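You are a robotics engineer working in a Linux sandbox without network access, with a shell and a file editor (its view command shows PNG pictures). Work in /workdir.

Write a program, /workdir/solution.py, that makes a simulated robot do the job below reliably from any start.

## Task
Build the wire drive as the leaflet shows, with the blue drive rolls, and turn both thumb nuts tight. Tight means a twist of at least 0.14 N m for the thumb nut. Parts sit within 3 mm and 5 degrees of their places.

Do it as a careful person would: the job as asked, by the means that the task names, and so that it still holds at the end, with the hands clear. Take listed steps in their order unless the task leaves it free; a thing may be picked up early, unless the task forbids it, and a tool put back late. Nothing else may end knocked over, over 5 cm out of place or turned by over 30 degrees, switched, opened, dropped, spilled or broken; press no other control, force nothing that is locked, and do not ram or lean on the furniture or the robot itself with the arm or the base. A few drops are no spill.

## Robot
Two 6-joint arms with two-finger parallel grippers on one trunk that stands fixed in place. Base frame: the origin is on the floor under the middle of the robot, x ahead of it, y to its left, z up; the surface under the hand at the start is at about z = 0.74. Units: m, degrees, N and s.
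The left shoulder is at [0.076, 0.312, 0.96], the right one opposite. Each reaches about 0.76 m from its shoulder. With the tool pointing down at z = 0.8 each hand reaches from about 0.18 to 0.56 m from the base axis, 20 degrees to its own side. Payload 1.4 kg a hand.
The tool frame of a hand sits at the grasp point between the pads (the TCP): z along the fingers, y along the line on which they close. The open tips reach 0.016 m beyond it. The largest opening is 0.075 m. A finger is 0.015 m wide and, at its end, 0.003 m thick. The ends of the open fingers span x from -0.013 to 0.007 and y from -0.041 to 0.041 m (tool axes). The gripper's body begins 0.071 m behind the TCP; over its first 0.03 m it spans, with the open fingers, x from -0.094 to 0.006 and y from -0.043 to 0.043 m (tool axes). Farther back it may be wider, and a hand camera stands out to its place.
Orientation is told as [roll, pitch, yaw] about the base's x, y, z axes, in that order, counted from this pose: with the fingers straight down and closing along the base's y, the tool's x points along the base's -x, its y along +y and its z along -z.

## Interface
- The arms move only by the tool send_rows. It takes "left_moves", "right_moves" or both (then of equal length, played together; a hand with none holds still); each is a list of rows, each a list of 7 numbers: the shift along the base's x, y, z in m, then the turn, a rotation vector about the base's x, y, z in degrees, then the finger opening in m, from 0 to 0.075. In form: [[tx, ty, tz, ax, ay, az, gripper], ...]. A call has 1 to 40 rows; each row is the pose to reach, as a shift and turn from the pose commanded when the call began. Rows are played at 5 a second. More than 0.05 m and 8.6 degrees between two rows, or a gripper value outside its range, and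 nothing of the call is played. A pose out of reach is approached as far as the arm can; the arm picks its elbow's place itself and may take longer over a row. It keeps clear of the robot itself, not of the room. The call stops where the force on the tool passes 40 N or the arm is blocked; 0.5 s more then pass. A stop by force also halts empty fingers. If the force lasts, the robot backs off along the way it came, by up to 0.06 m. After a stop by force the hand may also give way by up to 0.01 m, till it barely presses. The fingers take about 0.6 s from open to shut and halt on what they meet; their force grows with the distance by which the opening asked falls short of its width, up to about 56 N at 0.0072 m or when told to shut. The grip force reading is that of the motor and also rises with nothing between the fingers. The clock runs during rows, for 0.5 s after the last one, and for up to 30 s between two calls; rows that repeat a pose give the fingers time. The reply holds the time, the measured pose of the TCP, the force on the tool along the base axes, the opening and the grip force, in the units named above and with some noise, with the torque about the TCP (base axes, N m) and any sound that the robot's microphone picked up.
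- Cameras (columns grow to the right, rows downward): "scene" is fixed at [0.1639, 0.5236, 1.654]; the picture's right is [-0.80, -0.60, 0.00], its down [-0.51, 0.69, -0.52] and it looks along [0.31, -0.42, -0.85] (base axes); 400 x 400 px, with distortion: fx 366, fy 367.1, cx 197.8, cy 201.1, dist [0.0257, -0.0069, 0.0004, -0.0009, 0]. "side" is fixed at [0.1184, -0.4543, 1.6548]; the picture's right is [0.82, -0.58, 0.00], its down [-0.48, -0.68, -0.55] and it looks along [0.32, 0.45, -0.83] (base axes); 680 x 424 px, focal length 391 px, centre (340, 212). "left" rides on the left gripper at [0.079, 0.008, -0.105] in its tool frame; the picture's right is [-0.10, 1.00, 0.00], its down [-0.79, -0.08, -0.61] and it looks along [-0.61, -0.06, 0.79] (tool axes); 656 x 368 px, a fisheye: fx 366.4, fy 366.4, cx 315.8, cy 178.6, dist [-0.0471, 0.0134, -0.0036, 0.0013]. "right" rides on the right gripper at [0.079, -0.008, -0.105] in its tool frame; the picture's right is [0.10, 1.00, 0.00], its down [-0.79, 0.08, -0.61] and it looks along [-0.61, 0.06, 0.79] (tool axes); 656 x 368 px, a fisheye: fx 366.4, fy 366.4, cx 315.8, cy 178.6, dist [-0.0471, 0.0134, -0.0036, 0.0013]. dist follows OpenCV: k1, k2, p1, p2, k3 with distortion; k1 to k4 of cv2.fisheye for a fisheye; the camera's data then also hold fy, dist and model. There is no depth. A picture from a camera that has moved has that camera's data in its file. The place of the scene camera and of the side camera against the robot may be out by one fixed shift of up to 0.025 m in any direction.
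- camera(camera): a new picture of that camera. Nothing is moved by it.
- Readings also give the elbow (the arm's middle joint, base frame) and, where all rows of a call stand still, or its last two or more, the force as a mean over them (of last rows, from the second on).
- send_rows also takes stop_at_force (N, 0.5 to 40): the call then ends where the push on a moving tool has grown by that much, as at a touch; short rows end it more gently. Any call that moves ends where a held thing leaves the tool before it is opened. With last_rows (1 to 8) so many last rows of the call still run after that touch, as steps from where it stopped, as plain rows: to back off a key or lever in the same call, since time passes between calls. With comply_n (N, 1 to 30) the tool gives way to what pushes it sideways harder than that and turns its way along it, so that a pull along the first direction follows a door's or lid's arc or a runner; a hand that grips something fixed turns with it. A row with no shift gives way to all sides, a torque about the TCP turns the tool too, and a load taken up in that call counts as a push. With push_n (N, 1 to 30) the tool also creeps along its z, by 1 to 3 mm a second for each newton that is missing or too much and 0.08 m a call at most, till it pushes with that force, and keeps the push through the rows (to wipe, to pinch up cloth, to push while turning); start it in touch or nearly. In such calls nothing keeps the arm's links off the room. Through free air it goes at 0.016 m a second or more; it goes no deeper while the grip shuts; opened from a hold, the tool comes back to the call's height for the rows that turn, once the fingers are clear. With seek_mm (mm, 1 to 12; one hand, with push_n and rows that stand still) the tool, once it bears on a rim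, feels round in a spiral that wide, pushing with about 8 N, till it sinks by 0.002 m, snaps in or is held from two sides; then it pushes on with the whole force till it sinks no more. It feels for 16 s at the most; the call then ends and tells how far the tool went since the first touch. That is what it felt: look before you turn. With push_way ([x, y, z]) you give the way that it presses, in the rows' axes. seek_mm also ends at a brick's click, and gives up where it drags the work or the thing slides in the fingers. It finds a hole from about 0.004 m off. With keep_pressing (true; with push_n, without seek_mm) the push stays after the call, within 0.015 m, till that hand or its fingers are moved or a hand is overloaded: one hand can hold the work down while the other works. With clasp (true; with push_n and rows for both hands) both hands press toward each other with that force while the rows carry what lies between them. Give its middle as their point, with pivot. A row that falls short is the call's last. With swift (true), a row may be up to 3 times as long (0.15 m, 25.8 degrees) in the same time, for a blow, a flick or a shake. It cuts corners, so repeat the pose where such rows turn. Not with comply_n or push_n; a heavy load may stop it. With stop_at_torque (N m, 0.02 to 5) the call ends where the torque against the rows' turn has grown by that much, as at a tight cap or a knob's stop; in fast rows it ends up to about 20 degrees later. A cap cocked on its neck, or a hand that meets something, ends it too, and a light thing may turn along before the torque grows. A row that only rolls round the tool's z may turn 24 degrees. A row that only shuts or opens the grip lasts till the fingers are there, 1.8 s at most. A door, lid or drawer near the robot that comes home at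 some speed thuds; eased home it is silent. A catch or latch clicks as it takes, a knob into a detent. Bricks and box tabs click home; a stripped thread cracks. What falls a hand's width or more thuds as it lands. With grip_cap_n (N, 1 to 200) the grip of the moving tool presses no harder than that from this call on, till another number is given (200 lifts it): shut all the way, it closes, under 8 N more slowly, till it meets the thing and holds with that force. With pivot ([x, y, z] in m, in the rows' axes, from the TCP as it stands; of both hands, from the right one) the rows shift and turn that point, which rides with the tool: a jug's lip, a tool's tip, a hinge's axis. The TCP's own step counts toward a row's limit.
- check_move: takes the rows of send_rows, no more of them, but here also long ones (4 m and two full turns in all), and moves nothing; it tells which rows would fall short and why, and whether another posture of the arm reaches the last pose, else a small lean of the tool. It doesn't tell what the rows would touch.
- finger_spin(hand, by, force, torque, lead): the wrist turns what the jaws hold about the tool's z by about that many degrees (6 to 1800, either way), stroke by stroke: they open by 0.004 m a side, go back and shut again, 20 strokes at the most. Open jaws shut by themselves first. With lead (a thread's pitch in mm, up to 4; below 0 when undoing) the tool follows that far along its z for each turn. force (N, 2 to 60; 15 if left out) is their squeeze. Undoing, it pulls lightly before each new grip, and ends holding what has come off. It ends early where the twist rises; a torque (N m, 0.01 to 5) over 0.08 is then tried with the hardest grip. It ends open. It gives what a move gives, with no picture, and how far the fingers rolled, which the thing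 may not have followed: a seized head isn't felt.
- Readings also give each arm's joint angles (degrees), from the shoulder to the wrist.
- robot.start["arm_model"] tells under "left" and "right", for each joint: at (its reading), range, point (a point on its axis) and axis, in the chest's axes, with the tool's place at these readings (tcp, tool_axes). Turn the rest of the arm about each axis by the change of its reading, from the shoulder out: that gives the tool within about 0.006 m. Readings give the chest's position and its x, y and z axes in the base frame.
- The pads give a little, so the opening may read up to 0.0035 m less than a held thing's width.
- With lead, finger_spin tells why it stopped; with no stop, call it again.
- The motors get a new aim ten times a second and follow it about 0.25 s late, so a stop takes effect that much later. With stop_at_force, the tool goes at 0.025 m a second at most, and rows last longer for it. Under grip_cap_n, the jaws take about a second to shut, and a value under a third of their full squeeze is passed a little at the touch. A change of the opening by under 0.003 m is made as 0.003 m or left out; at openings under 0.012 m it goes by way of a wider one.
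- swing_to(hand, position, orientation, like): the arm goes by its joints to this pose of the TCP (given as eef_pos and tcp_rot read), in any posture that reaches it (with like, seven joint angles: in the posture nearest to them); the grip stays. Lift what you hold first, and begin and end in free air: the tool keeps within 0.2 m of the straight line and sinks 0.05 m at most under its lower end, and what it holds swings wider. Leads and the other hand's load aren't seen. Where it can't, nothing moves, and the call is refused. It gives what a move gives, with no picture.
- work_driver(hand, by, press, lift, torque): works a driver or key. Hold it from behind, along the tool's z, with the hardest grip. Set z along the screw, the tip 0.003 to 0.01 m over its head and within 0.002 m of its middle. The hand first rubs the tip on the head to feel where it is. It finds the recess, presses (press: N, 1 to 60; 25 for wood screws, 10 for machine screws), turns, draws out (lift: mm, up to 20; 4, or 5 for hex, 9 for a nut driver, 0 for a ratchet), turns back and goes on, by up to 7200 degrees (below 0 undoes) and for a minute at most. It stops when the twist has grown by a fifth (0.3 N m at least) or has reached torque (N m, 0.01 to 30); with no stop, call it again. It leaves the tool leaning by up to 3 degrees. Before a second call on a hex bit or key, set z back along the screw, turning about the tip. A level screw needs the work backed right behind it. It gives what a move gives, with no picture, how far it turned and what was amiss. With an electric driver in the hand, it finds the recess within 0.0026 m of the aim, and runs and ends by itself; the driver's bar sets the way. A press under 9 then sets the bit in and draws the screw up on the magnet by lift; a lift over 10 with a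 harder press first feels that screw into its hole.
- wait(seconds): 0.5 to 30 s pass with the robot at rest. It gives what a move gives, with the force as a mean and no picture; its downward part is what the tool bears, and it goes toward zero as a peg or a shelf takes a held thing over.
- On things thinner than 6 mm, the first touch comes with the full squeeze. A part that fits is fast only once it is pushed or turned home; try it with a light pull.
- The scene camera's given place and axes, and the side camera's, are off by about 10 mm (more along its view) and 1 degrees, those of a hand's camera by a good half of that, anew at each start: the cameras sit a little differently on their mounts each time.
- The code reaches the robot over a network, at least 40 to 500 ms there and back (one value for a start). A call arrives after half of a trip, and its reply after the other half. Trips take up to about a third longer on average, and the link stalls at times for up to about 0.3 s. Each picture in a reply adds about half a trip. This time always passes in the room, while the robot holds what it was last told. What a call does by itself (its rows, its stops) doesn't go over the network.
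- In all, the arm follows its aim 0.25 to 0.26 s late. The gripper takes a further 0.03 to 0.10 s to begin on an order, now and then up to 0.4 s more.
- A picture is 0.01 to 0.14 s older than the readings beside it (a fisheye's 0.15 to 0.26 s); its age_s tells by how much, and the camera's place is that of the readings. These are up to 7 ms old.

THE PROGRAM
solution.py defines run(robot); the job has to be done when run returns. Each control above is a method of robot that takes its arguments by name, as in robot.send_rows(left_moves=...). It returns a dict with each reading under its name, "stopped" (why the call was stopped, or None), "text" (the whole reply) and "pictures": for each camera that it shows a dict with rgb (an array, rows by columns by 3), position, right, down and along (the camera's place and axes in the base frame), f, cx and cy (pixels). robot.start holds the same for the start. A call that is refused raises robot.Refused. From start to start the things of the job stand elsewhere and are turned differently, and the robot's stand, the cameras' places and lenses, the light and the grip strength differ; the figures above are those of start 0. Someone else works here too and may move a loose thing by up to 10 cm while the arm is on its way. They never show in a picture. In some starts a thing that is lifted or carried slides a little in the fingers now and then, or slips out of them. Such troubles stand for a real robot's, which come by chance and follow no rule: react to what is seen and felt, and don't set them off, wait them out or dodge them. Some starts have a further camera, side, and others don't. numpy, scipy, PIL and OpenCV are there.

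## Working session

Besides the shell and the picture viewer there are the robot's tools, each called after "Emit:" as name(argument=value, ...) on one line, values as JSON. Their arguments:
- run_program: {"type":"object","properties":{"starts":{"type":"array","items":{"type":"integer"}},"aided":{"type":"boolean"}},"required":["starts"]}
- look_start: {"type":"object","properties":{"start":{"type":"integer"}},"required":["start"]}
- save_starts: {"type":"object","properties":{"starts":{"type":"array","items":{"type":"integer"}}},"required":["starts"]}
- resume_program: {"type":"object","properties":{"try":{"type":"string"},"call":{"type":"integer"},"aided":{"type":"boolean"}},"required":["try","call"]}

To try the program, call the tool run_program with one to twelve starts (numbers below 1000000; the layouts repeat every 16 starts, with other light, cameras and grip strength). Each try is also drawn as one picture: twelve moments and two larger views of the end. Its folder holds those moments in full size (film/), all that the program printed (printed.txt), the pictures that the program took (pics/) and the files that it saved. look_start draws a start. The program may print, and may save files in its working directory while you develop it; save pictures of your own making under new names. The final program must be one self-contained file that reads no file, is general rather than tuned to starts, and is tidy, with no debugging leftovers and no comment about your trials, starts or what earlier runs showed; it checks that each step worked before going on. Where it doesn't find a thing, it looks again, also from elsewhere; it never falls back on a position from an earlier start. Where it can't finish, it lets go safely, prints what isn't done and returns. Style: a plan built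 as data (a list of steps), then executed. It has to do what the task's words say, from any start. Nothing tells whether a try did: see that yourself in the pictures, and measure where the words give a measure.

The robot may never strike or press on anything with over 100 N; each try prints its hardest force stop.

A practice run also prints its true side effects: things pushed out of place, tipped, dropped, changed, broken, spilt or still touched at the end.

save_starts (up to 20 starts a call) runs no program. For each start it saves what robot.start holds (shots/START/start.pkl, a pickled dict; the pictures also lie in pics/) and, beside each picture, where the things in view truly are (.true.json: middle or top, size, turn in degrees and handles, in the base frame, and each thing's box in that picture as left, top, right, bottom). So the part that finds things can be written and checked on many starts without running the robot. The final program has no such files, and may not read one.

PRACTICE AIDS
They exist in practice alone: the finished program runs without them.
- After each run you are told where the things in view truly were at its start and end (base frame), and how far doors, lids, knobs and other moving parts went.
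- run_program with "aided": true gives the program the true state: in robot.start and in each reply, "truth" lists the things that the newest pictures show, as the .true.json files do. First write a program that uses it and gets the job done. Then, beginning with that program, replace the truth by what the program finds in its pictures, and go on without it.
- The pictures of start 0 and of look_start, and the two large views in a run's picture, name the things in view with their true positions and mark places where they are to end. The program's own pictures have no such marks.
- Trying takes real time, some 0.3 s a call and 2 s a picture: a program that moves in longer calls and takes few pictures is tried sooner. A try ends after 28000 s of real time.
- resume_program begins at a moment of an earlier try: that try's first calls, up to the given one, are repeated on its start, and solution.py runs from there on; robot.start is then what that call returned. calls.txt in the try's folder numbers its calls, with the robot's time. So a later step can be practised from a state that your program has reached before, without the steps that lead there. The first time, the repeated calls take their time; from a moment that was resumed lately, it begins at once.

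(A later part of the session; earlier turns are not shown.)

View /workdir/v/a.png

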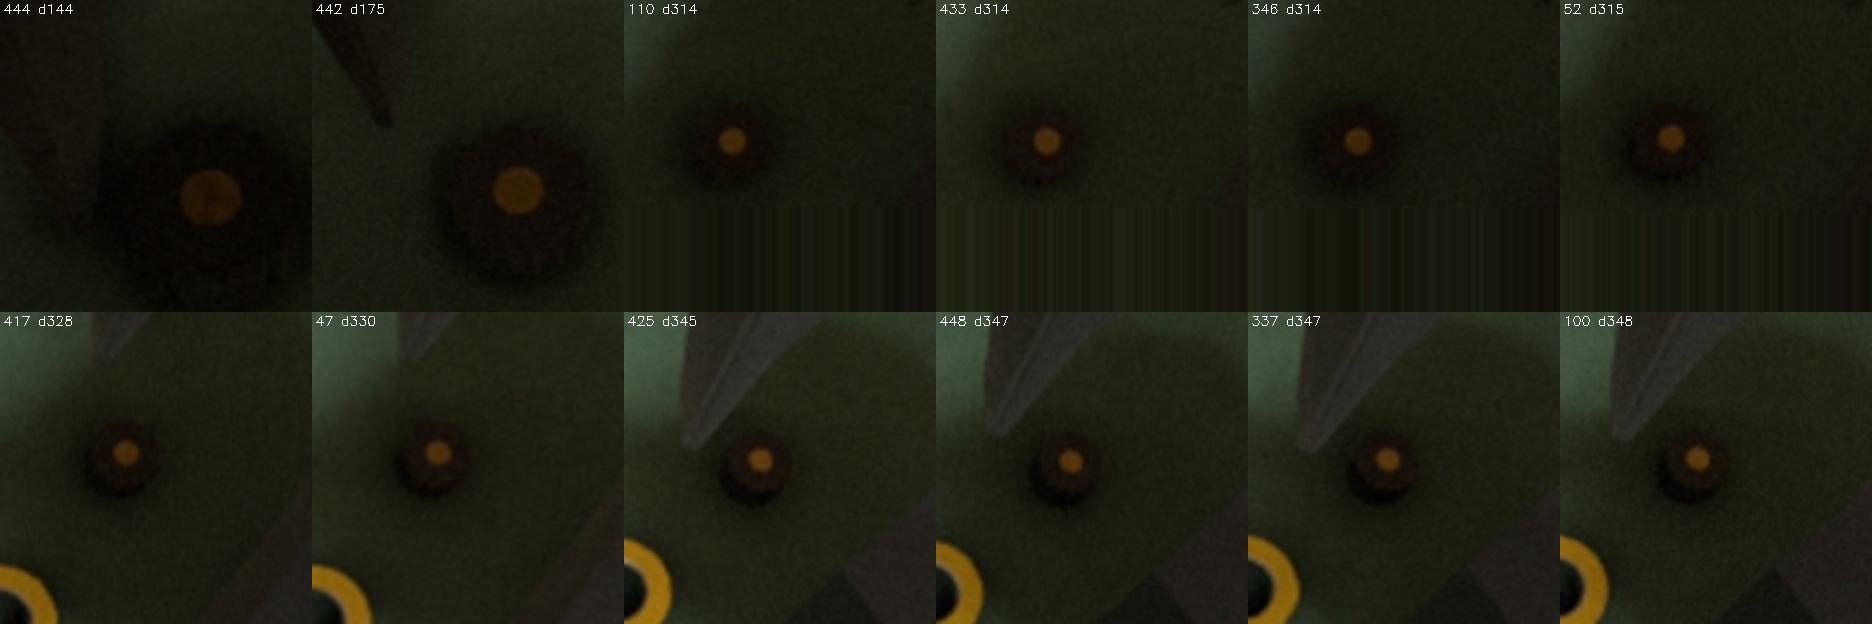

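View /workdir/v/b.png

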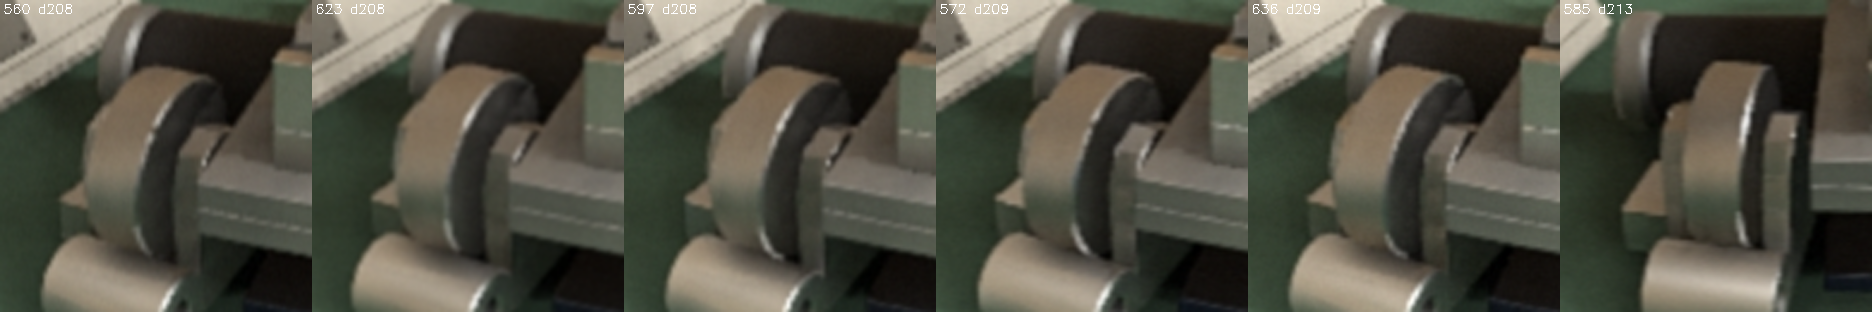

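```bash
cd /workdir; ls; wc -l src/*.py; cat src/j_scout.py
```

```text
bak
dev
pics
runs
shots
solution.py
src
start0
tools_list.py
v
   103 src/a_math.py
   130 src/b_shape.py
    47 src/c_hand.py
   133 src/c_parts.py
    96 src/d_kinds.py
   206 src/d_view.py
    77 src/e_chain.py
   246 src/f_arm.py
   235 src/g_find.py
    97 src/h_bench.py
   163 src/i_grips.py
   132 src/i_pinch.py
   273 src/j_scout.py
    61 src/k_plan.py
   453 src/l_job.py
  2452 total


# ---------------------------------------------------------------- looking round

# The tool's distance from the arm's foot, its height over the table, its tilt and its turn.
LOOKOUTS = ((230, 175, -8, 0), (260, 200, 0, 80), (260, 200, 0, -80), (330, 250, 3, 0), (420, 225, 8, 0))


def bearing(arm, point):
    x, y = point[:2] - arm.chain.base[:2]
    return math.degrees(math.atan2(y, x))


def viewpoint(target, yaw, tilt, distance):
    """The tool's pose from which its camera sees the target beside the fingers, from this far."""
    tool = pointing(yaw, tilt)
    return pose(target - apply(tool, (79 - 0.45 * distance, 0, -105 + 0.89 * distance)), tool)


def plate_in(view, guess, others=()):
    """The plate as the picture shows it, some centimetres and degrees from the guess at the most."""
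    starts = [nearer(view, guess, k) @ turn("z", a) for k in (0.9, 1, 1.1) for a in (-6, 0, 6)]
    return fit([view], PLATE, search(view, PLATE, starts, 70, belief(20, 5), others, 6).place, belief(20, 5), others)


def tints_at(view, points):
    return cv2.remap(tints(view), view.project(points).astype(np.float32), None, cv2.INTER_LINEAR)


def hole_shows(view, place):
    """How much darker than the face round it the spot is where the middle guide has its wire hole."""
    face = math.copysign(11.85, apply(inv(place), view.frame[:3, 3])[0])
    patch = np.dstack([np.full((11, 11), face), *np.meshgrid(np.linspace(-2.5, 2.5, 11), np.linspace(18.4, 23.4, 11))])
    light = tints_at(view, apply(place, patch))[..., 2]
    return np.median(light) - light.min()


def cap_shows(view, place):
    """How plainly the top of a thumb nut shows its brass cap: it is redder than the rim and, facing up, brighter."""
    if apply(inv(place), view.frame[:3, 3])[2] < 7.5:
        return 0.25
    rings = [[(r * math.cos(a), r * math.sin(a), 14.8) for a in np.arange(16) * math.pi / 8] for r in (1, 2, 3, 7.5, 9, 10.5)]
    cap, rim = np.median(tints_at(view, apply(place, np.array(rings))).reshape(2, -1, 3), axis=1)
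    LOG("cap", cap - rim)
    return (cap - rim) @ (1, -1, place[2, 2] ** 2)


# Parts whose outline is the same upside down: the mark that tells, and the part's axis along which it shows.
MARKS = {MIDDLE_GUIDE: (hole_shows, 0), NUT: (cap_shows, 2)}


def right_way_up(view, thing, before):
    """The thing's place, or the reverse if that better suits its mark and the way it pointed before."""
    if thing.kind not in MARKS:
        return thing.place
    reverse = thing.place @ shift(z=2 * thing.kind.shape.centre[2]) @ turn("x", 180)
    return max((thing.place, reverse), key=lambda place: MARKS[thing.kind][0](view, place) + 0.2 * place[:2, 2] @ before[:2, 2])


def facing(thing, place, eye):
    """How squarely the eye sees the thing's mark, if it has one."""
    return abs(unit(eye - apply(place, thing.kind.shape.centre)) @ place[:3, MARKS[thing.kind][1]]) if thing.kind in MARKS else 0.0


class Scout:
    """Finds the plate, the leaflet and the loose things with the hands' cameras."""

    def __init__(self, bench):
        self.bench, self.views = bench, []

    def look_from(self, arm, tool):
        self.bench.travel(arm, tool, opening=75)
        self.views.append(arm.look())
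        return self.views[-1]

    def survey(self, solids):
        return Survey([view.arm.placed(view) for view in self.views], self.bench.plate, solids)

    def guesses(self, pictures):
        """Where the plate may be: by each fixed camera, then by a sweep of the hands."""
        for name in ("scene", "side"):
            if name in pictures:
                yield from plate_guesses([View(pictures[name])])
        for arm, side in itertools.product(self.bench.arms, (70, 35, 0, -30)):
            self.look_from(arm, arm.polar(side * arm.outward, 280, TABLE_HEIGHT + 250, 10))
        yield from plate_guesses(self.views)

    def find_plate(self, pictures):
        """Returns the arm that saw it."""
        bench = self.bench
        for guess in self.guesses(pictures):
            bench.plate = guess
            arm = min(bench.arms, key=lambda a: norm(guess[:3, 3] - a.chain.base))
            tilt = np.clip(math.degrees(math.atan2(norm((guess[:3, 3] - arm.chain.base)[:2]) - 200, 290)) - 27, 0, 35)
            view = self.look_from(arm, arm.polar(np.clip(bearing(arm, guess[:3, 3]), -90, 90), 280, TABLE_HEIGHT + 250, tilt))
            found = max((plate_in(view, guess @ turn("z", a)) for a in (0, 180)), key=lambda f: f.gain)
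            LOG("first", found.score, found.place[:3, 3], heading(found.place), lean(found.place))
            if found.score > 0.35 and found.length > 400:
                bench.add_sight(view, found)
                return arm
        raise Trouble("the plate was not found")

    def postures(self, arm, height):
        """Five poses, at least this high over the plate, that show it with joint angles that differ as much as they can."""
        centre = self.bench.plate[:3, 3]
        tools = [viewpoint(centre, bearing(arm, centre) + yaw, tilt, distance)
                 for yaw in range(-75, 76, 15) for tilt in (0, 10, 20, 30, 38) for distance in (230, 260, 300)]
        options = [(tool, arm.angles(tool)) for tool in tools if strain(arm, tool) < 0.5 and tool[2, 3] > centre[2] + height]
        chosen = sorted(options, key=lambda o: strain(arm, o[0]) + abs(o[1][5]) / 100 - o[0][2, 3] / 200)[:1]
        while 0 < len(chosen) < 5:
            chosen.append(max(options, key=lambda o: min(norm((o[1] - q) * (2, 2, 1, 1, 1, 0.5)) for _, q in chosen)))
        return [tool for tool, _ in chosen[:1] + sorted(chosen[1:], key=lambda o: o[1][5])]

    def calibrate(self, arm):
        """Learns the arm's errors from pictures of the plate."""
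        bench = self.bench
        for tool in self.postures(arm, 85):
            view = self.look_from(arm, tool)
            found = plate_in(view, bench.plate)
            LOG("calibrate", arm.side, found.score, untwist(inv(bench.plate) @ found.place) / DEGREES)
            if found.score > 0.38:
                bench.add_sight(view, found)

    def covered(self, arm, tool, cells):
        """Which of the points the arm's camera shows well from this pose."""
        frame = tool @ arm.mount
        seen = apply(inv(frame), cells)
        good = arm.lens.inside(arm.lens.pixels(seen), 15) & (norm(seen, axis=1) < 500) & (seen[:, 2] > 0)
        for shape, place in [(hand_shape(75), tool)] + self.bench.assembly() + self.bench.fixtures():
            good[good] = ~shape.hides(apply(inv(place), frame[:3, 3]), apply(inv(place), cells[good]), 4)
        return good

    def table_points(self):
        """The table's points round the plate that an arm can reach."""
        cells = apply(self.bench.plate, [(x, y, TABLE + 10) for x in range(-500, 501, 20) for y in range(-260, 321, 20)])
        reach = np.min([norm((cells - arm.chain.base)[:, :2], axis=1) for arm in self.bench.arms], axis=0)
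        return cells[(reach > 150) & (reach < 720)]

    def tour(self, arms, cells, enough):
        """Poses from which the arms add the most to what the pictures show of these points, in a handy order."""
        options = []
        for arm, side, (radius, height, tilt, yaw) in itertools.product(arms, range(-48, 109, 12), LOOKOUTS):
            tool = arm.polar(side * arm.outward, radius, TABLE_HEIGHT + height, tilt, yaw)
            if strain(arm, tool) < 0.85 and self.bench.room(apply(tool, arm.cloud(75))) > 15:
                options.append((arm, tool, self.covered(arm, tool, cells)))
        worth = 0.25 ** sum((self.covered(view.arm, view.tool, cells) for view in self.views), np.zeros(len(cells)))
        chosen = []
        while options and len(chosen) < 12:
            arm, tool, good = options.pop(int(np.argmax([worth @ option[2] for option in options])))
            if worth @ good < enough * len(cells):
                break
            worth[good] *= 0.25
            chosen.append((arm, tool))
        return sorted(chosen, key=lambda c: (arms.index(c[0]), bearing(c[0], c[1][:3, 3]) * c[0].outward))

    def take_stock(self, pictures):
        """Finds the plate, learns the arms' errors against it, and finds all else that is on the table."""
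        bench = self.bench
        first = self.find_plate(pictures)
        arms = sorted(bench.arms, key=lambda arm: arm is not first)
        for k, arm in enumerate(arms):
            self.calibrate(arm)
            bench.leaflet = self.survey(bench.assembly()).leaflet()
            for _, tool in (stop for stop in self.tour(arms[k:], self.table_points(), 0.02) if stop[0] is arm):
                self.look_from(arm, tool)
        bench.leaflet = self.survey(bench.assembly()).leaflet()
        survey = self.survey(bench.solids())
        bench.bare = survey.bare()
        bench.loose = [Thing(kind, bench.plate) for kind in KINDS for _ in range(kind.count)]
        for thing in bench.loose:
            thing.lost = True
        self.enter_finds(survey)
        LOG("stock", self)
        self.views = []

    def enter_finds(self, survey):
        """Gives the lost things the places that the survey finds for them. The longer a dropped thing is missed, the less is asked."""
        lost = [thing for thing in self.bench.loose if thing.lost]
        for found in survey.things([thing.kind for thing in lost], [thing.kind for thing in lost if thing.shaken], self.table_points()):
            thing = min((t for t in lost if t.kind is found.kind), key=lambda t: norm(t.middle - found.middle))
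            lost.remove(thing)
            LOG("found", found.kind.name, found.score, found.place[:3, 3], heading(found.place), lean(found.place))
            if thing.shaken and found.score > FAINT and (found.score < PLAIN or found.fallen or found.kind in MARKS):
                found = self.examine(found, thing.place)
            if found.score > LIKELY - 0.03 * np.clip(thing.searches - 1, 0, 3) * thing.shaken:
                thing.found_at(found.place)
            elif thing.place is self.bench.plate:
                thing.place = found.place

    def close_look(self, thing, place):
        """A close picture of the thing at this place, or None."""
        bench, middle, options = self.bench, apply(place, thing.kind.shape.centre), []
        for arm, yaw, tilt in itertools.product(bench.arms, range(0, 360, 15), (8, 20, 32)):
            tool = viewpoint(middle, yaw, tilt, 205)
            eye = (tool @ arm.mount)[:3, 3]
            if effort(arm, tool) < math.inf:
                sight = 20 * blindness(bench, thing, place, eye) - 10 * facing(thing, place, eye)
                options.append((cost_of(bench, arm, tool, 75, None) + sight, arm, tool))
        cost, arm, tool = min(options, key=lambda option: option[0], default=(math.inf, None, None))
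        if cost == math.inf:
            return None
        bench.travel(arm, tool, opening=75)
        return arm.look()

    def examine(self, found, before):
        """What a close look makes of a thing that was found on the mat."""
        bench, view = self.bench, self.close_look(found, found.place)
        if view is not None:
            self.views.append(view)
            survey, foot = self.survey(bench.solids()), found.middle * (1, 1, 0) + (0, 0, bench.table)
            closer = survey.best_at(found.kind, foot, True)
            LOG("examine", view, closer)
            if closer is not None and closer.score > min(found.score, LIKELY):
                found = closer
            if found.score < PLAIN and (leaning := survey.leaning(found.kind, foot)):
                LOG("leaning", leaning.score, leaning.middle, -leaning.place[2, :3])
                found = leaning if leaning.score > max(found.score + 0.08, SURE - 0.02) else found
            found.place = right_way_up(view, found, before)
        return found

    def search_plate(self, thing):
        """Looks whether a dropped thing lies on the plate."""
        bench = self.bench
        arm = min(bench.arms, key=lambda a: norm(bench.plate[:3, 3] - a.chain.base))
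        views = [self.look_from(arm, tool) for tool in self.postures(arm, 100)]
        for view in views:
            view.frame = bench.plate @ inv(fit([view], PLATE, bench.plate, belief(1.5, 0.3), bench.assembly()[1:]).place) @ view.frame
        anchors = [bench.plate @ shift(x, y) for x in (-60, 0, 60) for y in (-28, 32)]
        found = stray_near(anchors, (UPRIGHT, *FALLS[thing.kind]), bench.assembly(), views, thing.kind)
        LOG("strayed", views, found, bench)
        if found.score > LIKELY:
            view = max(views, key=lambda v: facing(found, found.place, v.frame[:3, 3]))
            thing.found_at(right_way_up(view, found, thing.place))

    def find_lost(self, needed):
        """Looks for the lost things, first where they were last, and farther afield if no part of the needed kind is at hand."""
        bench, cells = self.bench, self.table_points()
        for reach, enough in ((130, 0.12), (260, 0.05), (2000, 0.02), (2000, 0.004)):
            short = all(thing.lost for thing in bench.loose if thing.kind is needed)
            lost = [thing for thing in bench.loose if thing.lost and thing.searches < (12 if short and thing.kind is needed else 2)]
            if not lost:
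                break
            near = cells[np.min([norm((cells - thing.middle)[:, :2], axis=1) for thing in lost], axis=0) < reach]
            for arm, tool in self.tour(bench.arms, near, enough) if len(near) else ():
                self.look_from(arm, tool)
            for thing in lost:
                thing.searches += 1
            if self.views:
                self.enter_finds(self.survey(bench.solids()))
            for thing in lost:
                if thing.lost and thing.shaken and thing.searches % 4 == 1:
                    self.search_plate(thing)
        self.views = []
        if all(thing.lost for thing in bench.loose if thing.kind is needed):
            raise Trouble("no %s was found" % needed.name)

    def confirm(self, view, target):
        """Makes sure that the target and its neighbours are still where they were seen."""
        bench = self.bench
        survey = Survey([view], bench.plate, bench.assembly() + bench.fixtures())
        known = [thing for thing in bench.loose if not thing.lost]
        for thing in known:
            shown = survey.shown(0, apply(thing.place, thing.kind.shape.skin[::5]))
            if norm(thing.middle - target.middle) < 140 and shown > (0.4 if thing is target else 0.9) and len(target.failures) < 3:
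                foot = thing.middle - (0, 0, thing.kind.shape.centre[2])
                fill, _, place = survey.match(thing.kind, foot, [pose(-foot) @ thing.place])[0]
                LOG("confirm", thing.kind.name, shown, fill, (place - thing.place)[:2, 3])
                if fill < 0.2 or norm((place - thing.place)[:2, 3]) > 17:
                    found = search(view, thing.kind.shape, [thing.place], 20, thing.doubt(6, 8), bench.solids(thing))
                    LOG("confirm edges", found.score)
                    thing.lost = found.score < 0.33
        if any(thing.lost for thing in known):
            raise Trouble("something has been moved")
```

```bash
cd /workdir; cat src/i_pinch.py; tail -40 runs/057_start312/printed.txt
```

```text
# ---------------------------------------------------------------- parts that have fallen over or lie awkwardly

PINCH_GAP, NARROW_GAP = 11, 6


def faces(axis, width, *spots):
    return [(pose(spot, ALONG[axis] @ turn("x", 90)), width, (0, 180)) for spot in spots]


def barrel(axis, width, *spots):
    return [(pose(spot, ALONG[axis]), width, range(0, 360, 20)) for spot in spots]


def block_sites(thickness, length):
    spots, skew = [(0, 0, z) for z in (3, 9, 17, 25, 31)], math.degrees(math.atan2(length, thickness))
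    edges = [(pose(spot), math.hypot(thickness, length), (skew, 180 - skew, 180 + skew, -skew)) for spot in spots[3:]]
    return faces("y", thickness, *spots) + faces("x", length, *spots) + faces("z", 33.7, spots[2]) + edges


def wheel_sites(height, *barrels):
    return faces("z", height, (0, 0, height / 2)) + [site for width, z in barrels for site in barrel("z", width, (0, 0, z))]


def arm_sites(side):
    lug, fork = (side * 27.7, -2.2, 35), [(side * x, 0.5, 11) for x in (48, 61)]
    return (faces("y", 11.8, lug) + faces("x", 23.7, lug) + faces("y", 10.1, *fork) + faces("y", 21.2, (0, 0, 14))
            + faces("z", 27.7, (0, 0, 14), (side * 16, -26, 14)) + faces("z", 21.3, *fork))


# Where the pads can close on a part: a frame midway between them, their distance, and their directions (degrees from the frame's y).
SITES = {SMALL_GEAR: wheel_sites(18, (18, 15), (26.5, 5)), LARGE_GEAR: wheel_sites(20, (21.3, 16), (41.5, 5)),
         BLUE_ROLL: wheel_sites(11.3, (40, 7)), NUT: wheel_sites(14.5, (26, 8)),
         MIDDLE_GUIDE: block_sites(13.8, 23.7), INLET_GUIDE: block_sites(15.5, 19.6), LEFT_ARM: arm_sites(-1), RIGHT_ARM: arm_sites(1),
         TENSIONER: wheel_sites(23.3, (16.2, 5), (16.2, 19)) + barrel("y", 23.1, (0, 52, 12))}
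REVERSIBLE = (BLUE_ROLL, TENSIONER)
DOWNS = directions(900)
NEAR = DOWNS @ DOWNS.T > math.cos(math.radians(9))


def tumbles(shape):
    """For each of the DOWNS: which of them is down once the shape has come to rest, and how far it has sunk by then."""
    grid = shape.centre + np.mgrid[-25:26, -25:26, -25:26].reshape(3, -1).T * shape.radius / 25
    corners = shape.skin[ConvexHull(shape.skin).vertices] - grid[shape.distance(grid) < 0].mean(0)
    downs = DOWNS
    for step in np.geomspace(0.1, 0.01, 600):
        downs = downs - step * corners[(downs @ corners.T).argmax(1)] / shape.radius
        downs /= norm(downs, axis=1, keepdims=True)
    return (downs @ DOWNS.T).argmax(1), (DOWNS @ corners.T).max(1) - (downs @ corners.T).max(1)


class Pinch:
    """A grip from any side, at one of a part's sites. It comes and goes along the fingers."""

    slanted = True

    def __init__(self, site, closing, tilt, depth):
        self.frame, self.width, closings = site
        self.flat, self.tool = len(closings) == 2, self.frame @ pointing(closing, tilt) @ shift(-1.5, 0, -depth)
        self.cost = 1.5 * (len(closings) == 4) + (depth - 7) ** 2 / 80


@functools.lru_cache(maxsize=None)
class Righting:
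    """The cost of standing a part of this kind up, by pinching it and letting it go with another of the DOWNS down.

    rests tells on which of them it then comes to lie; after is the cost from there on, and onward the least of that for each pinch.
    """

    def __init__(self, kind):
        self.kind, self.pinches = kind, []
        for site in SITES[kind]:
            for choice in itertools.product(site[2], range(0, 360, 10), (7, 12, 16)):
                pinch = Pinch(site, *choice)
                if clearance(kind, pinch, 5) > 0.9 and (spare := clearance(kind, pinch, PINCH_GAP)) > 1.5:
                    pinch.cost += max(0, 4 - spare) ** 2 / 3 + norm(site[0][:3, 3] - kind.shape.centre) / 50
                    self.pinches.append(pinch)
        self.rests, drops = tumbles(kind.shape)
        self.holding = np.array([self.awkwardness(pinch, DOWNS) for pinch in self.pinches])
        self.stands = (self.rests == 0) | (self.rests == len(DOWNS) - 1) & (kind in REVERSIBLE)
        left = 30.0 * ~self.stands
        for _ in range(5):
            self.after = drops / 2 + np.maximum(left[self.rests], NEAR @ left[self.rests] / NEAR.sum(1))
            self.onward = (self.holding + self.after).min(1)
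            left = np.minimum(left, 4 + (self.holding + self.onward[:, None]).min(0))

    def awkwardness(self, grip, downs, free=0.0):
        """The cost of holding the part with these directions down, this far over the table."""
        room, (_, across, along) = headroom(self.kind, grip, downs, PINCH_GAP) + free, (downs @ grip.tool[:3, :3]).T
        cost = grip.cost + 2.5 * (1 - along) + 5 * across ** 2 + np.maximum(0, 4 - room) ** 2 / 10
        return np.where((room > 0.5) & (along > 0.42), cost, math.inf)

    def ahead(self, arms, place, down):
        """The effort that the next pinch needs when the part is let go in this pose."""
        if self.stands[down]:
            return 0.0
        rest, middle = self.rests[down], pose(self.kind.shape.centre)
        lying = place @ middle @ arc(DOWNS[rest], DOWNS[down]) @ inv(middle)
        costs = self.holding[:, rest] + self.onward
        costs -= costs.min()
        return min(10, *(costs[k] + effort(arm, lying @ self.pinches[k].tool) for k in np.argsort(costs)[:5] for arm in arms))

    def puts(self, bench, thing, takes, gap=PINCH_GAP):
        """Ways to set the thing down on the mat, after one of these takes."""
        points, legs = free_points(bench, thing), []
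        for cost, arm, grip in takes:
            costs = self.awkwardness(grip, DOWNS) + self.after
            down = int(costs.argmin())
            handy = sorted(points, key=lambda p: abs(norm((p - arm.chain.base)[:2]) - 390) + norm((p - thing.middle)[:2]) / 4)
            for point, yaw in itertools.product(handy[:18:3], range(0, 360, 24)):
                end = pose(point, turn("z", yaw)) @ self.kind.resting(DOWNS[down])
                if (strained := effort(arm, end @ grip.tool)) < 4:
                    legs.append((cost + costs[down] + self.ahead(bench.arms, end, down), strained, arm, grip, end))
        return [Way(cost + cost_of(bench, arm, end @ grip.tool, grip.width + gap, thing, grip.slanted), arm, grip, gap, thing, end, False)
                for cost, _, arm, grip, end in sorted(legs, key=lambda leg: leg[0] + leg[1])[:40]]

    def ways(self, bench, thing, gap):
        """Ways to pinch the thing where it lies and to set it down in a better way."""
        free, takes = max(0, self.kind.levels(thing.place)[0] - bench.table - 4), []
        for pinch, onward in zip(self.pinches, self.onward):
            if (cost := self.awkwardness(pinch, -thing.place[2, :3], free)) + onward < math.inf:
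                takes += [(cost + cost_at(bench, arm, thing, thing.place, pinch, gap), onward, arm, pinch) for arm in bench.arms]
        takes = sorted((take for take in takes if take[0] < math.inf), key=lambda take: take[0] + take[1])[:8]
        return self.puts(bench, thing, [(cost + 4 * (gap == NARROW_GAP), arm, pinch) for cost, _, arm, pinch in takes], gap)


def best_way(bench, things, seat, relay):
    """The way in which to begin bringing one of the things to the seat, or None."""
    standing = [thing for thing in things if not thing.fallen]
    return (usual_way(bench, standing, seat, relay, PICKING_GAP) or usual_way(bench, standing, seat, relay, TIGHT_GAP)
            or easiest(way for thing in things for gap in (PINCH_GAP, NARROW_GAP) for way in Righting(thing.kind).ways(bench, thing, gap)))
start right thumb nut: no thumb nut was found
start right thumb nut: the thumb nut is not where it was seen
start right thumb nut: the right arm stopped short: out of reach
start right thumb nut: the right arm stopped short: out of reach
start right thumb nut: the right arm stopped short: out of reach
start right thumb nut: the right arm stopped short: out of reach
start right thumb nut: the right arm stopped short: out of reach
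start right thumb nut: the right arm stopped short: out of reach
start right thumb nut: the right arm stopped short: out of reach
start right thumb nut: the right arm stopped short: out of reach
Stopped: gave up after 10 tries
Not done: start right thumb nut, tighten right thumb nut, fit middle guide, fit inlet guide, fit left pressure arm, fit right pressure arm, fit left tensioner, fit right tensioner, review left pressure arm, review left tensioner, review right pressure arm, review right tensioner
```

```bash
cd /workdir; nproc; tail -22 runs/057_start312/calls.txt | cut -c1-420; cat src/f_arm.py
```

```text
2
396 1001.8 s send_rows
397 1003.2 s wait
398 1005.0 s wait
399 1005.4 s camera
400 1009.3 s send_rows
401 1010.7 s wait
402 1012.4 s wait
403 1012.8 s camera
404 1016.6 s send_rows
405 1018.0 s wait
406 1019.7 s wait
407 1020.1 s camera
408 1025.0 s send_rows
409 1027.5 s send_rows
410 1030.2 s send_rows
411 1032.8 s send_rows
412 1035.4 s send_rows
413 1038.0 s send_rows
414 1041.0 s send_rows
415 1043.8 s send_rows
416 1046.0 s send_rows
417 1049.5 s send_rows


# ---------------------------------------------------------------- moving one arm

# The joints stick within about these angles of their aim. Shaking the aim by as much lets them creep to it.
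STICKING = np.array([0.28, 0.62, -0.52, 0.6, 0.4, 0.45])
STIFFNESS = np.array([1400.0, 1400, 1500, 165, 165, 165])  # N mm per degree
FADING = (2.2, -2.0, 1.8, -1.6, 1.4, -1.2, 1.0, -0.8, 0.0, 0.0)
TABLE_HEIGHT = 740.0
LEAST_BEND = 10.0
FOLD = np.array([0, -0.49, 1, -0.51, 0, 0])  # bends the elbow and draws the hand straight in
DEGREES = np.r_[np.ones(3), np.full(3, math.pi / 180)]
# What the readings miss: the six joints' offsets, the flange's shift and turn, a shift that the joints make, and the foot's tilt.
# That shift and the swivel's offset mostly make up for the way the wrist's offsets displace the tool.
USUAL_ERRORS = np.r_[0, 0.06, 0.45, 0, 0, 0, -0.8, 0, -4.1, 0, 0.2, 0, 4.5, 0, -8.8, 0, -1.04]
ERROR_SPREADS = np.diag([0.3, 0.35, 0.4, 3, 1.8, 2.6, 1, 0.9, 0.8, 0.2, 0.2, 0.12, 2.2, 2.6, 1.5, 0.2, 0.3])
ERROR_SPREADS[[0, 12, 14], [4, 3, 3]] = 0.3 * 1.8, 4.3 * 3, -0.62 * 3


class Trouble(Exception):
    """A step did not work out."""


def read_pose(reply, side):
    roll, pitch, yaw = reply[side + "_tcp_rot"]
    return pose(np.array(reply[side + "_eef_pos"]) * 1000, turn("z", yaw) @ turn("y", pitch) @ turn("x", roll) @ DOWN)


def pointing(yaw, tilt):
    """The tool pointing down, then tipped away from its camera and turned about the upright."""
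    return turn("z", yaw) @ turn("y", -tilt) @ DOWN


def mount_of(view, tool, opening):
    """The camera's true pose in the tool's frame, from where the fingers show in its picture."""
    view.frame = given = inv(tool) @ view.given
    shape, fits = hand_shape(round(opening)), []
    for depth in (-14, -7, 0, 7, 14):
        place = pose(given[:3, 2] * depth)
        for _, old, new in best_slides(view, shape, place, (), 50, 2):
            start = pose(place[:3, 3] + (view.rays(new) - view.rays(old)) * 110)
            fits.append(fit([view], shape, start, belief(7, 0.35), expected=np.eye(4), sigmas=(4, 3, 2, 1.4, 1, 0.8)))
    return inv(max(fits, key=lambda f: f.score).place) @ given


def flex(angles):
    """How far the joints give under the arm's weight beyond what their motors read."""
    upper, fore, hand = np.sin(np.radians(np.cumsum(angles[1:4])))
    return np.array([0, 0.59 * upper + 0.11 * fore + 0.22 * hand, 0.16 * fore + 0.08 * hand, 0.23 * hand, 0, 0])


class Arm:
    """Moves the tool to true poses, making up for the joints' friction and for the errors of their readings."""

    def __init__(self, robot, side, start):
        self.robot, self.side = robot, side
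        self.chain = Chain(start, side)
        self.set_errors(USUAL_ERRORS)
        self.sag = np.array([0, -0.2, -0.12, 0, 0, 0])
        self.update(start)
        self.command, self.lead, self.load = self.read, np.zeros(6), None
        self.outward = 1 if side == "left" else -1
        self.home = self.polar(40 * self.outward, 270, TABLE_HEIGHT + 250, 0)
        self.asked = min(self.opening, 75.0)
        self.lens = View(start["pictures"][side])
        self.mount = mount_of(self.lens, self.read, self.opening)

    def polar(self, bearing, radius, height, tilt, yaw=0):
        """The tool's pose this far from the arm's foot, facing away from it."""
        return pose(apply(pose(self.chain.base, turn("z", bearing)), (radius, 0, height)), pointing(bearing + yaw, tilt))

    def cloud(self, opening, load=None):
        """Points on the hand and on its load, in the tool's frame."""
        cloud = hand_cloud(round(opening), self.outward)
        return cloud if load is None else np.vstack([cloud, apply(load.held, load.kind.shape.skin[::3])])

    def update(self, reply):
        self.reply = reply
        self.read = read_pose(reply, self.side)
        self.opening = reply[self.side + "_opening"] * 1000
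        self.moment = np.array(reply[self.side + "_moment"], float)

    def foot(self, errors):
        middle = self.chain.base + (0, 0, TABLE_HEIGHT + 130)
        return pose(middle + (0, 0, 6.2), rot(np.radians([*errors[15:], 0]))) @ pose(-middle)

    def set_errors(self, errors):
        self.errors, self.ends = errors, (self.foot(errors), twist(errors[6:12] * DEGREES))
        self.undo = [inv(end) for end in self.ends]

    def drift(self, readings, errors):
        """How far the joints truly stand from these readings."""
        return errors[:6] + flex(readings) + self.chain.nudge(readings, errors[12:15])

    def true(self, readings, errors):
        """The tool's pose at these readings."""
        return self.foot(errors) @ self.chain.forward(readings + self.drift(readings, errors)) @ twist(errors[6:12] * DEGREES)

    def angles(self, tool):
        """The joints' true angles at this true pose."""
        return self.chain.solve(self.undo[0] @ tool @ self.undo[1])

    def pose_at(self, angles):
        return self.ends[0] @ self.chain.forward(angles) @ self.ends[1]

    def angles_read(self, read):
        """The joints' true angles when the robot tells this pose."""
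        readings = self.chain.solve(read)
        return readings + self.drift(readings, self.errors)

    def pull(self, angles):
        """The elbow's true bend falls short of its reading by about this number, divided by that reading."""
        return -45 * self.chain.nudge(angles + FOLD * (45 - self.chain.bend(angles)), self.errors[12:15])[2]

    def spare(self, angles):
        """The part of the elbow's bend that commands can still take out."""
        square = self.chain.bend(angles) * abs(self.chain.bend(angles)) + 4 * min(self.pull(angles), 0)
        return math.copysign(math.sqrt(abs(square)), square)

    def readings(self, angles):
        """The readings at these true angles, or as near to them as the arm can stretch."""
        pull, wanted = self.pull(angles), self.chain.bend(angles)
        bend = max(wanted, math.sqrt(LEAST_BEND ** 2 - 4 * min(pull, 0)))
        readings = angles + FOLD * ((bend + math.sqrt(bend ** 2 + 4 * pull)) / 2 - wanted)
        for _ in range(4):
            readings = angles + FOLD * (bend - wanted) - self.drift(readings, self.errors)
        return readings

    def drawn_in(self, tool):
        """The pose, moved toward the arm's foot as far as it takes to bring it within reach."""
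        inward = pose(unit((self.chain.base - tool[:3, 3]) * (1, 1, 0)) * 2)
        for _ in range(100):
            if self.spare(self.angles(tool)) > LEAST_BEND:
                break
            tool = inward @ tool
        return tool

    @property
    def tool(self):
        return self.pose_at(self.angles_read(self.read))

    @property
    def aim(self):
        return self.pose_at(self.angles_read(self.command) - self.lead)

    def look(self):
        view = View(self.robot.camera(camera=self.side)["pictures"][self.side])
        view.arm, view.readings, view.hand = self, self.chain.solve(self.read), hand_shape(round(self.opening))
        return self.placed(view)

    def placed(self, view):
        """Sets the view's pose by what is now known of the arm."""
        view.tool = self.true(view.readings, self.errors)
        view.frame = view.tool @ self.mount
        view.covers = [(view.hand, view.tool)]
        return view

    def lead_for(self, angles, press):
        """How far the joints' aims must lead to bear the load's weight, and to press its foot down with this force."""
        if self.load is None:
            return self.sag.copy()
        moved, points, axes = self.chain.frames(angles)
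        place, kind = moved @ self.chain.tool @ self.load.held, self.load.kind
        middle, foot = (cross(axes, point - points)[:, 2] for point in apply(place, (kind.shape.centre, (0, 0, 0))))
        return self.sag + (middle * kind.weight - foot * press) / STIFFNESS

    def play(self, tools, shakes=(), opening=None, presses=0.0, **options):
        """Sends the poses as rows, the last of them shaken."""
        self.asked = self.asked if opening is None else float(np.clip(opening, 0, 75))
        shakes = np.r_[np.zeros(len(tools) - len(shakes)), shakes]
        low, high = (self.chain.range + (2, -2)).T
        size = 3 if options.get("swift") else 1
        last, commands = self.chain.solve(self.command), [self.command]
        for tool, shake, press in zip(tools, shakes, np.broadcast_to(presses, len(tools))):
            q = self.angles(tool)
            self.lead = self.lead_for(q, press)
            q = np.clip(self.readings(q + self.lead + STICKING * shake), low, high)
            for count in itertools.count(1):
                steps = commands[-1:] + [self.chain.forward(last + (q - last) * (k + 1) / count) for k in range(count)]
                if all(norm((b - a)[:3, 3]) < 48 * size and angle(b @ inv(a)) < 8.4 * size for a, b in zip(steps, steps[1:])):
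                    break
            last, commands = q, commands + steps[1:]
        del commands[0]
        for first in range(0, len(commands), 40):
            part = commands[first:first + 40]
            rows = [[*((c[:3, 3] - self.command[:3, 3]) / 1000).tolist(),
                     *np.degrees(rotvec(c @ inv(self.command))).tolist(), self.asked / 1000] for c in part]
            self.update(self.robot.send_rows(**{self.side + "_moves": rows}, **options))
            self.command = part[-1]
            if self.reply["stopped"] or "out of reach" in self.reply["text"]:
                self.command, self.lead = self.read, np.zeros(6)
                return False
        return True

    def way(self, *goals, step=40.0, begin=None):
        """Poses along straight lines that bend round the arm's own foot, turning as the joints do."""
        here, tools = self.aim if begin is None else begin, []
        for goal in goals:
            a, b = self.angles(here), self.angles(goal)
            turned = sum(angle(self.chain.forward(a + (b - a) * (k + 1) / 4) @ inv(self.chain.forward(a + (b - a) * k / 4)))
                         for k in range(4))
            count = max(math.ceil(norm(goal[:3, 3] - here[:3, 3]) / step), math.ceil(turned / 6.5),
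                        math.ceil(np.abs(b - a).max() / 9), 1)
            least = min(330, *(norm((end[:3, 3] - self.chain.base)[:2]) for end in (here, goal)))
            for share in np.arange(1, count) / count:
                point = here[:3, 3] + share * (goal[:3, 3] - here[:3, 3]) - self.chain.base
                point[:2] *= max(1, least / norm(point[:2]))
                tools.append(pose(point + self.chain.base, self.pose_at(a + share * (b - a))))
            tools.append(goal)
            here = goal
        return tools

    def follow(self, tools, shakes=(), opening=None):
        if not self.play(tools, shakes, opening):
            raise Trouble("the %s arm stopped short: %s" % (self.side, self.reply["stopped"] or "out of reach"))

    def go(self, *goals, opening=None, step=40.0):
        """Goes there with gentle starts and stops, which don't set the arm swinging."""
        ends = [self.angles(tool) for tool in [self.aim] * 5 + self.way(*goals, step=step) + [goals[-1]] * 5]
        angles = np.vstack([np.linspace(a, b, int(np.abs(b - a).max() / 10) + 2)[1:] for a, b in zip(ends, ends[1:])])
        eased = [np.average(angles[k:k + 5], axis=0, weights=(1, 2, 3, 2, 1)) for k in range(len(angles) - 4)]
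        self.follow([self.pose_at(q) for q in eased], opening=opening)

    def rest(self):
        """Waits till the arm has stopped swinging: a picture is older than the readings beside it."""
        moves = [math.inf]
        while max(moves[-2:]) > 0.6 and len(moves) < 14:
            before = self.read
            self.update(self.robot.wait(seconds=(0.8, 0.5)[len(moves) % 2]))
            moves.append(norm((self.read - before)[:3, 3]))
        LOG("rest", *np.round(moves[1:], 1))

    def settle(self, *goals, step=3.5, free=False):
        """Creeps there and comes to rest in the middle of the friction, so that further small moves are exact.

        What the joints then lack is added to their sag, unless it is so much that the hand may be touching something.
        """
        tools = self.way(*goals, step=step)
        self.follow(tools + [goals[-1]] * len(FADING), np.r_[1.3 * (-1.0) ** np.arange(len(tools), 0, -1), FADING])
        miss = self.angles_read(self.command) - self.angles_read(self.read) - self.lead
        LOG("settled", self.side, miss, self.sag, self.chain.bend(self.angles_read(self.read)))
        if free or np.abs(miss).max() < 1.0:
            self.sag += 0.6 * np.clip(miss, -2, 2) - 0.25 * np.clip(miss, -0.7, 0.7)

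    def grip(self, opening, **options):
        self.play([self.aim], opening=opening, **options)
```

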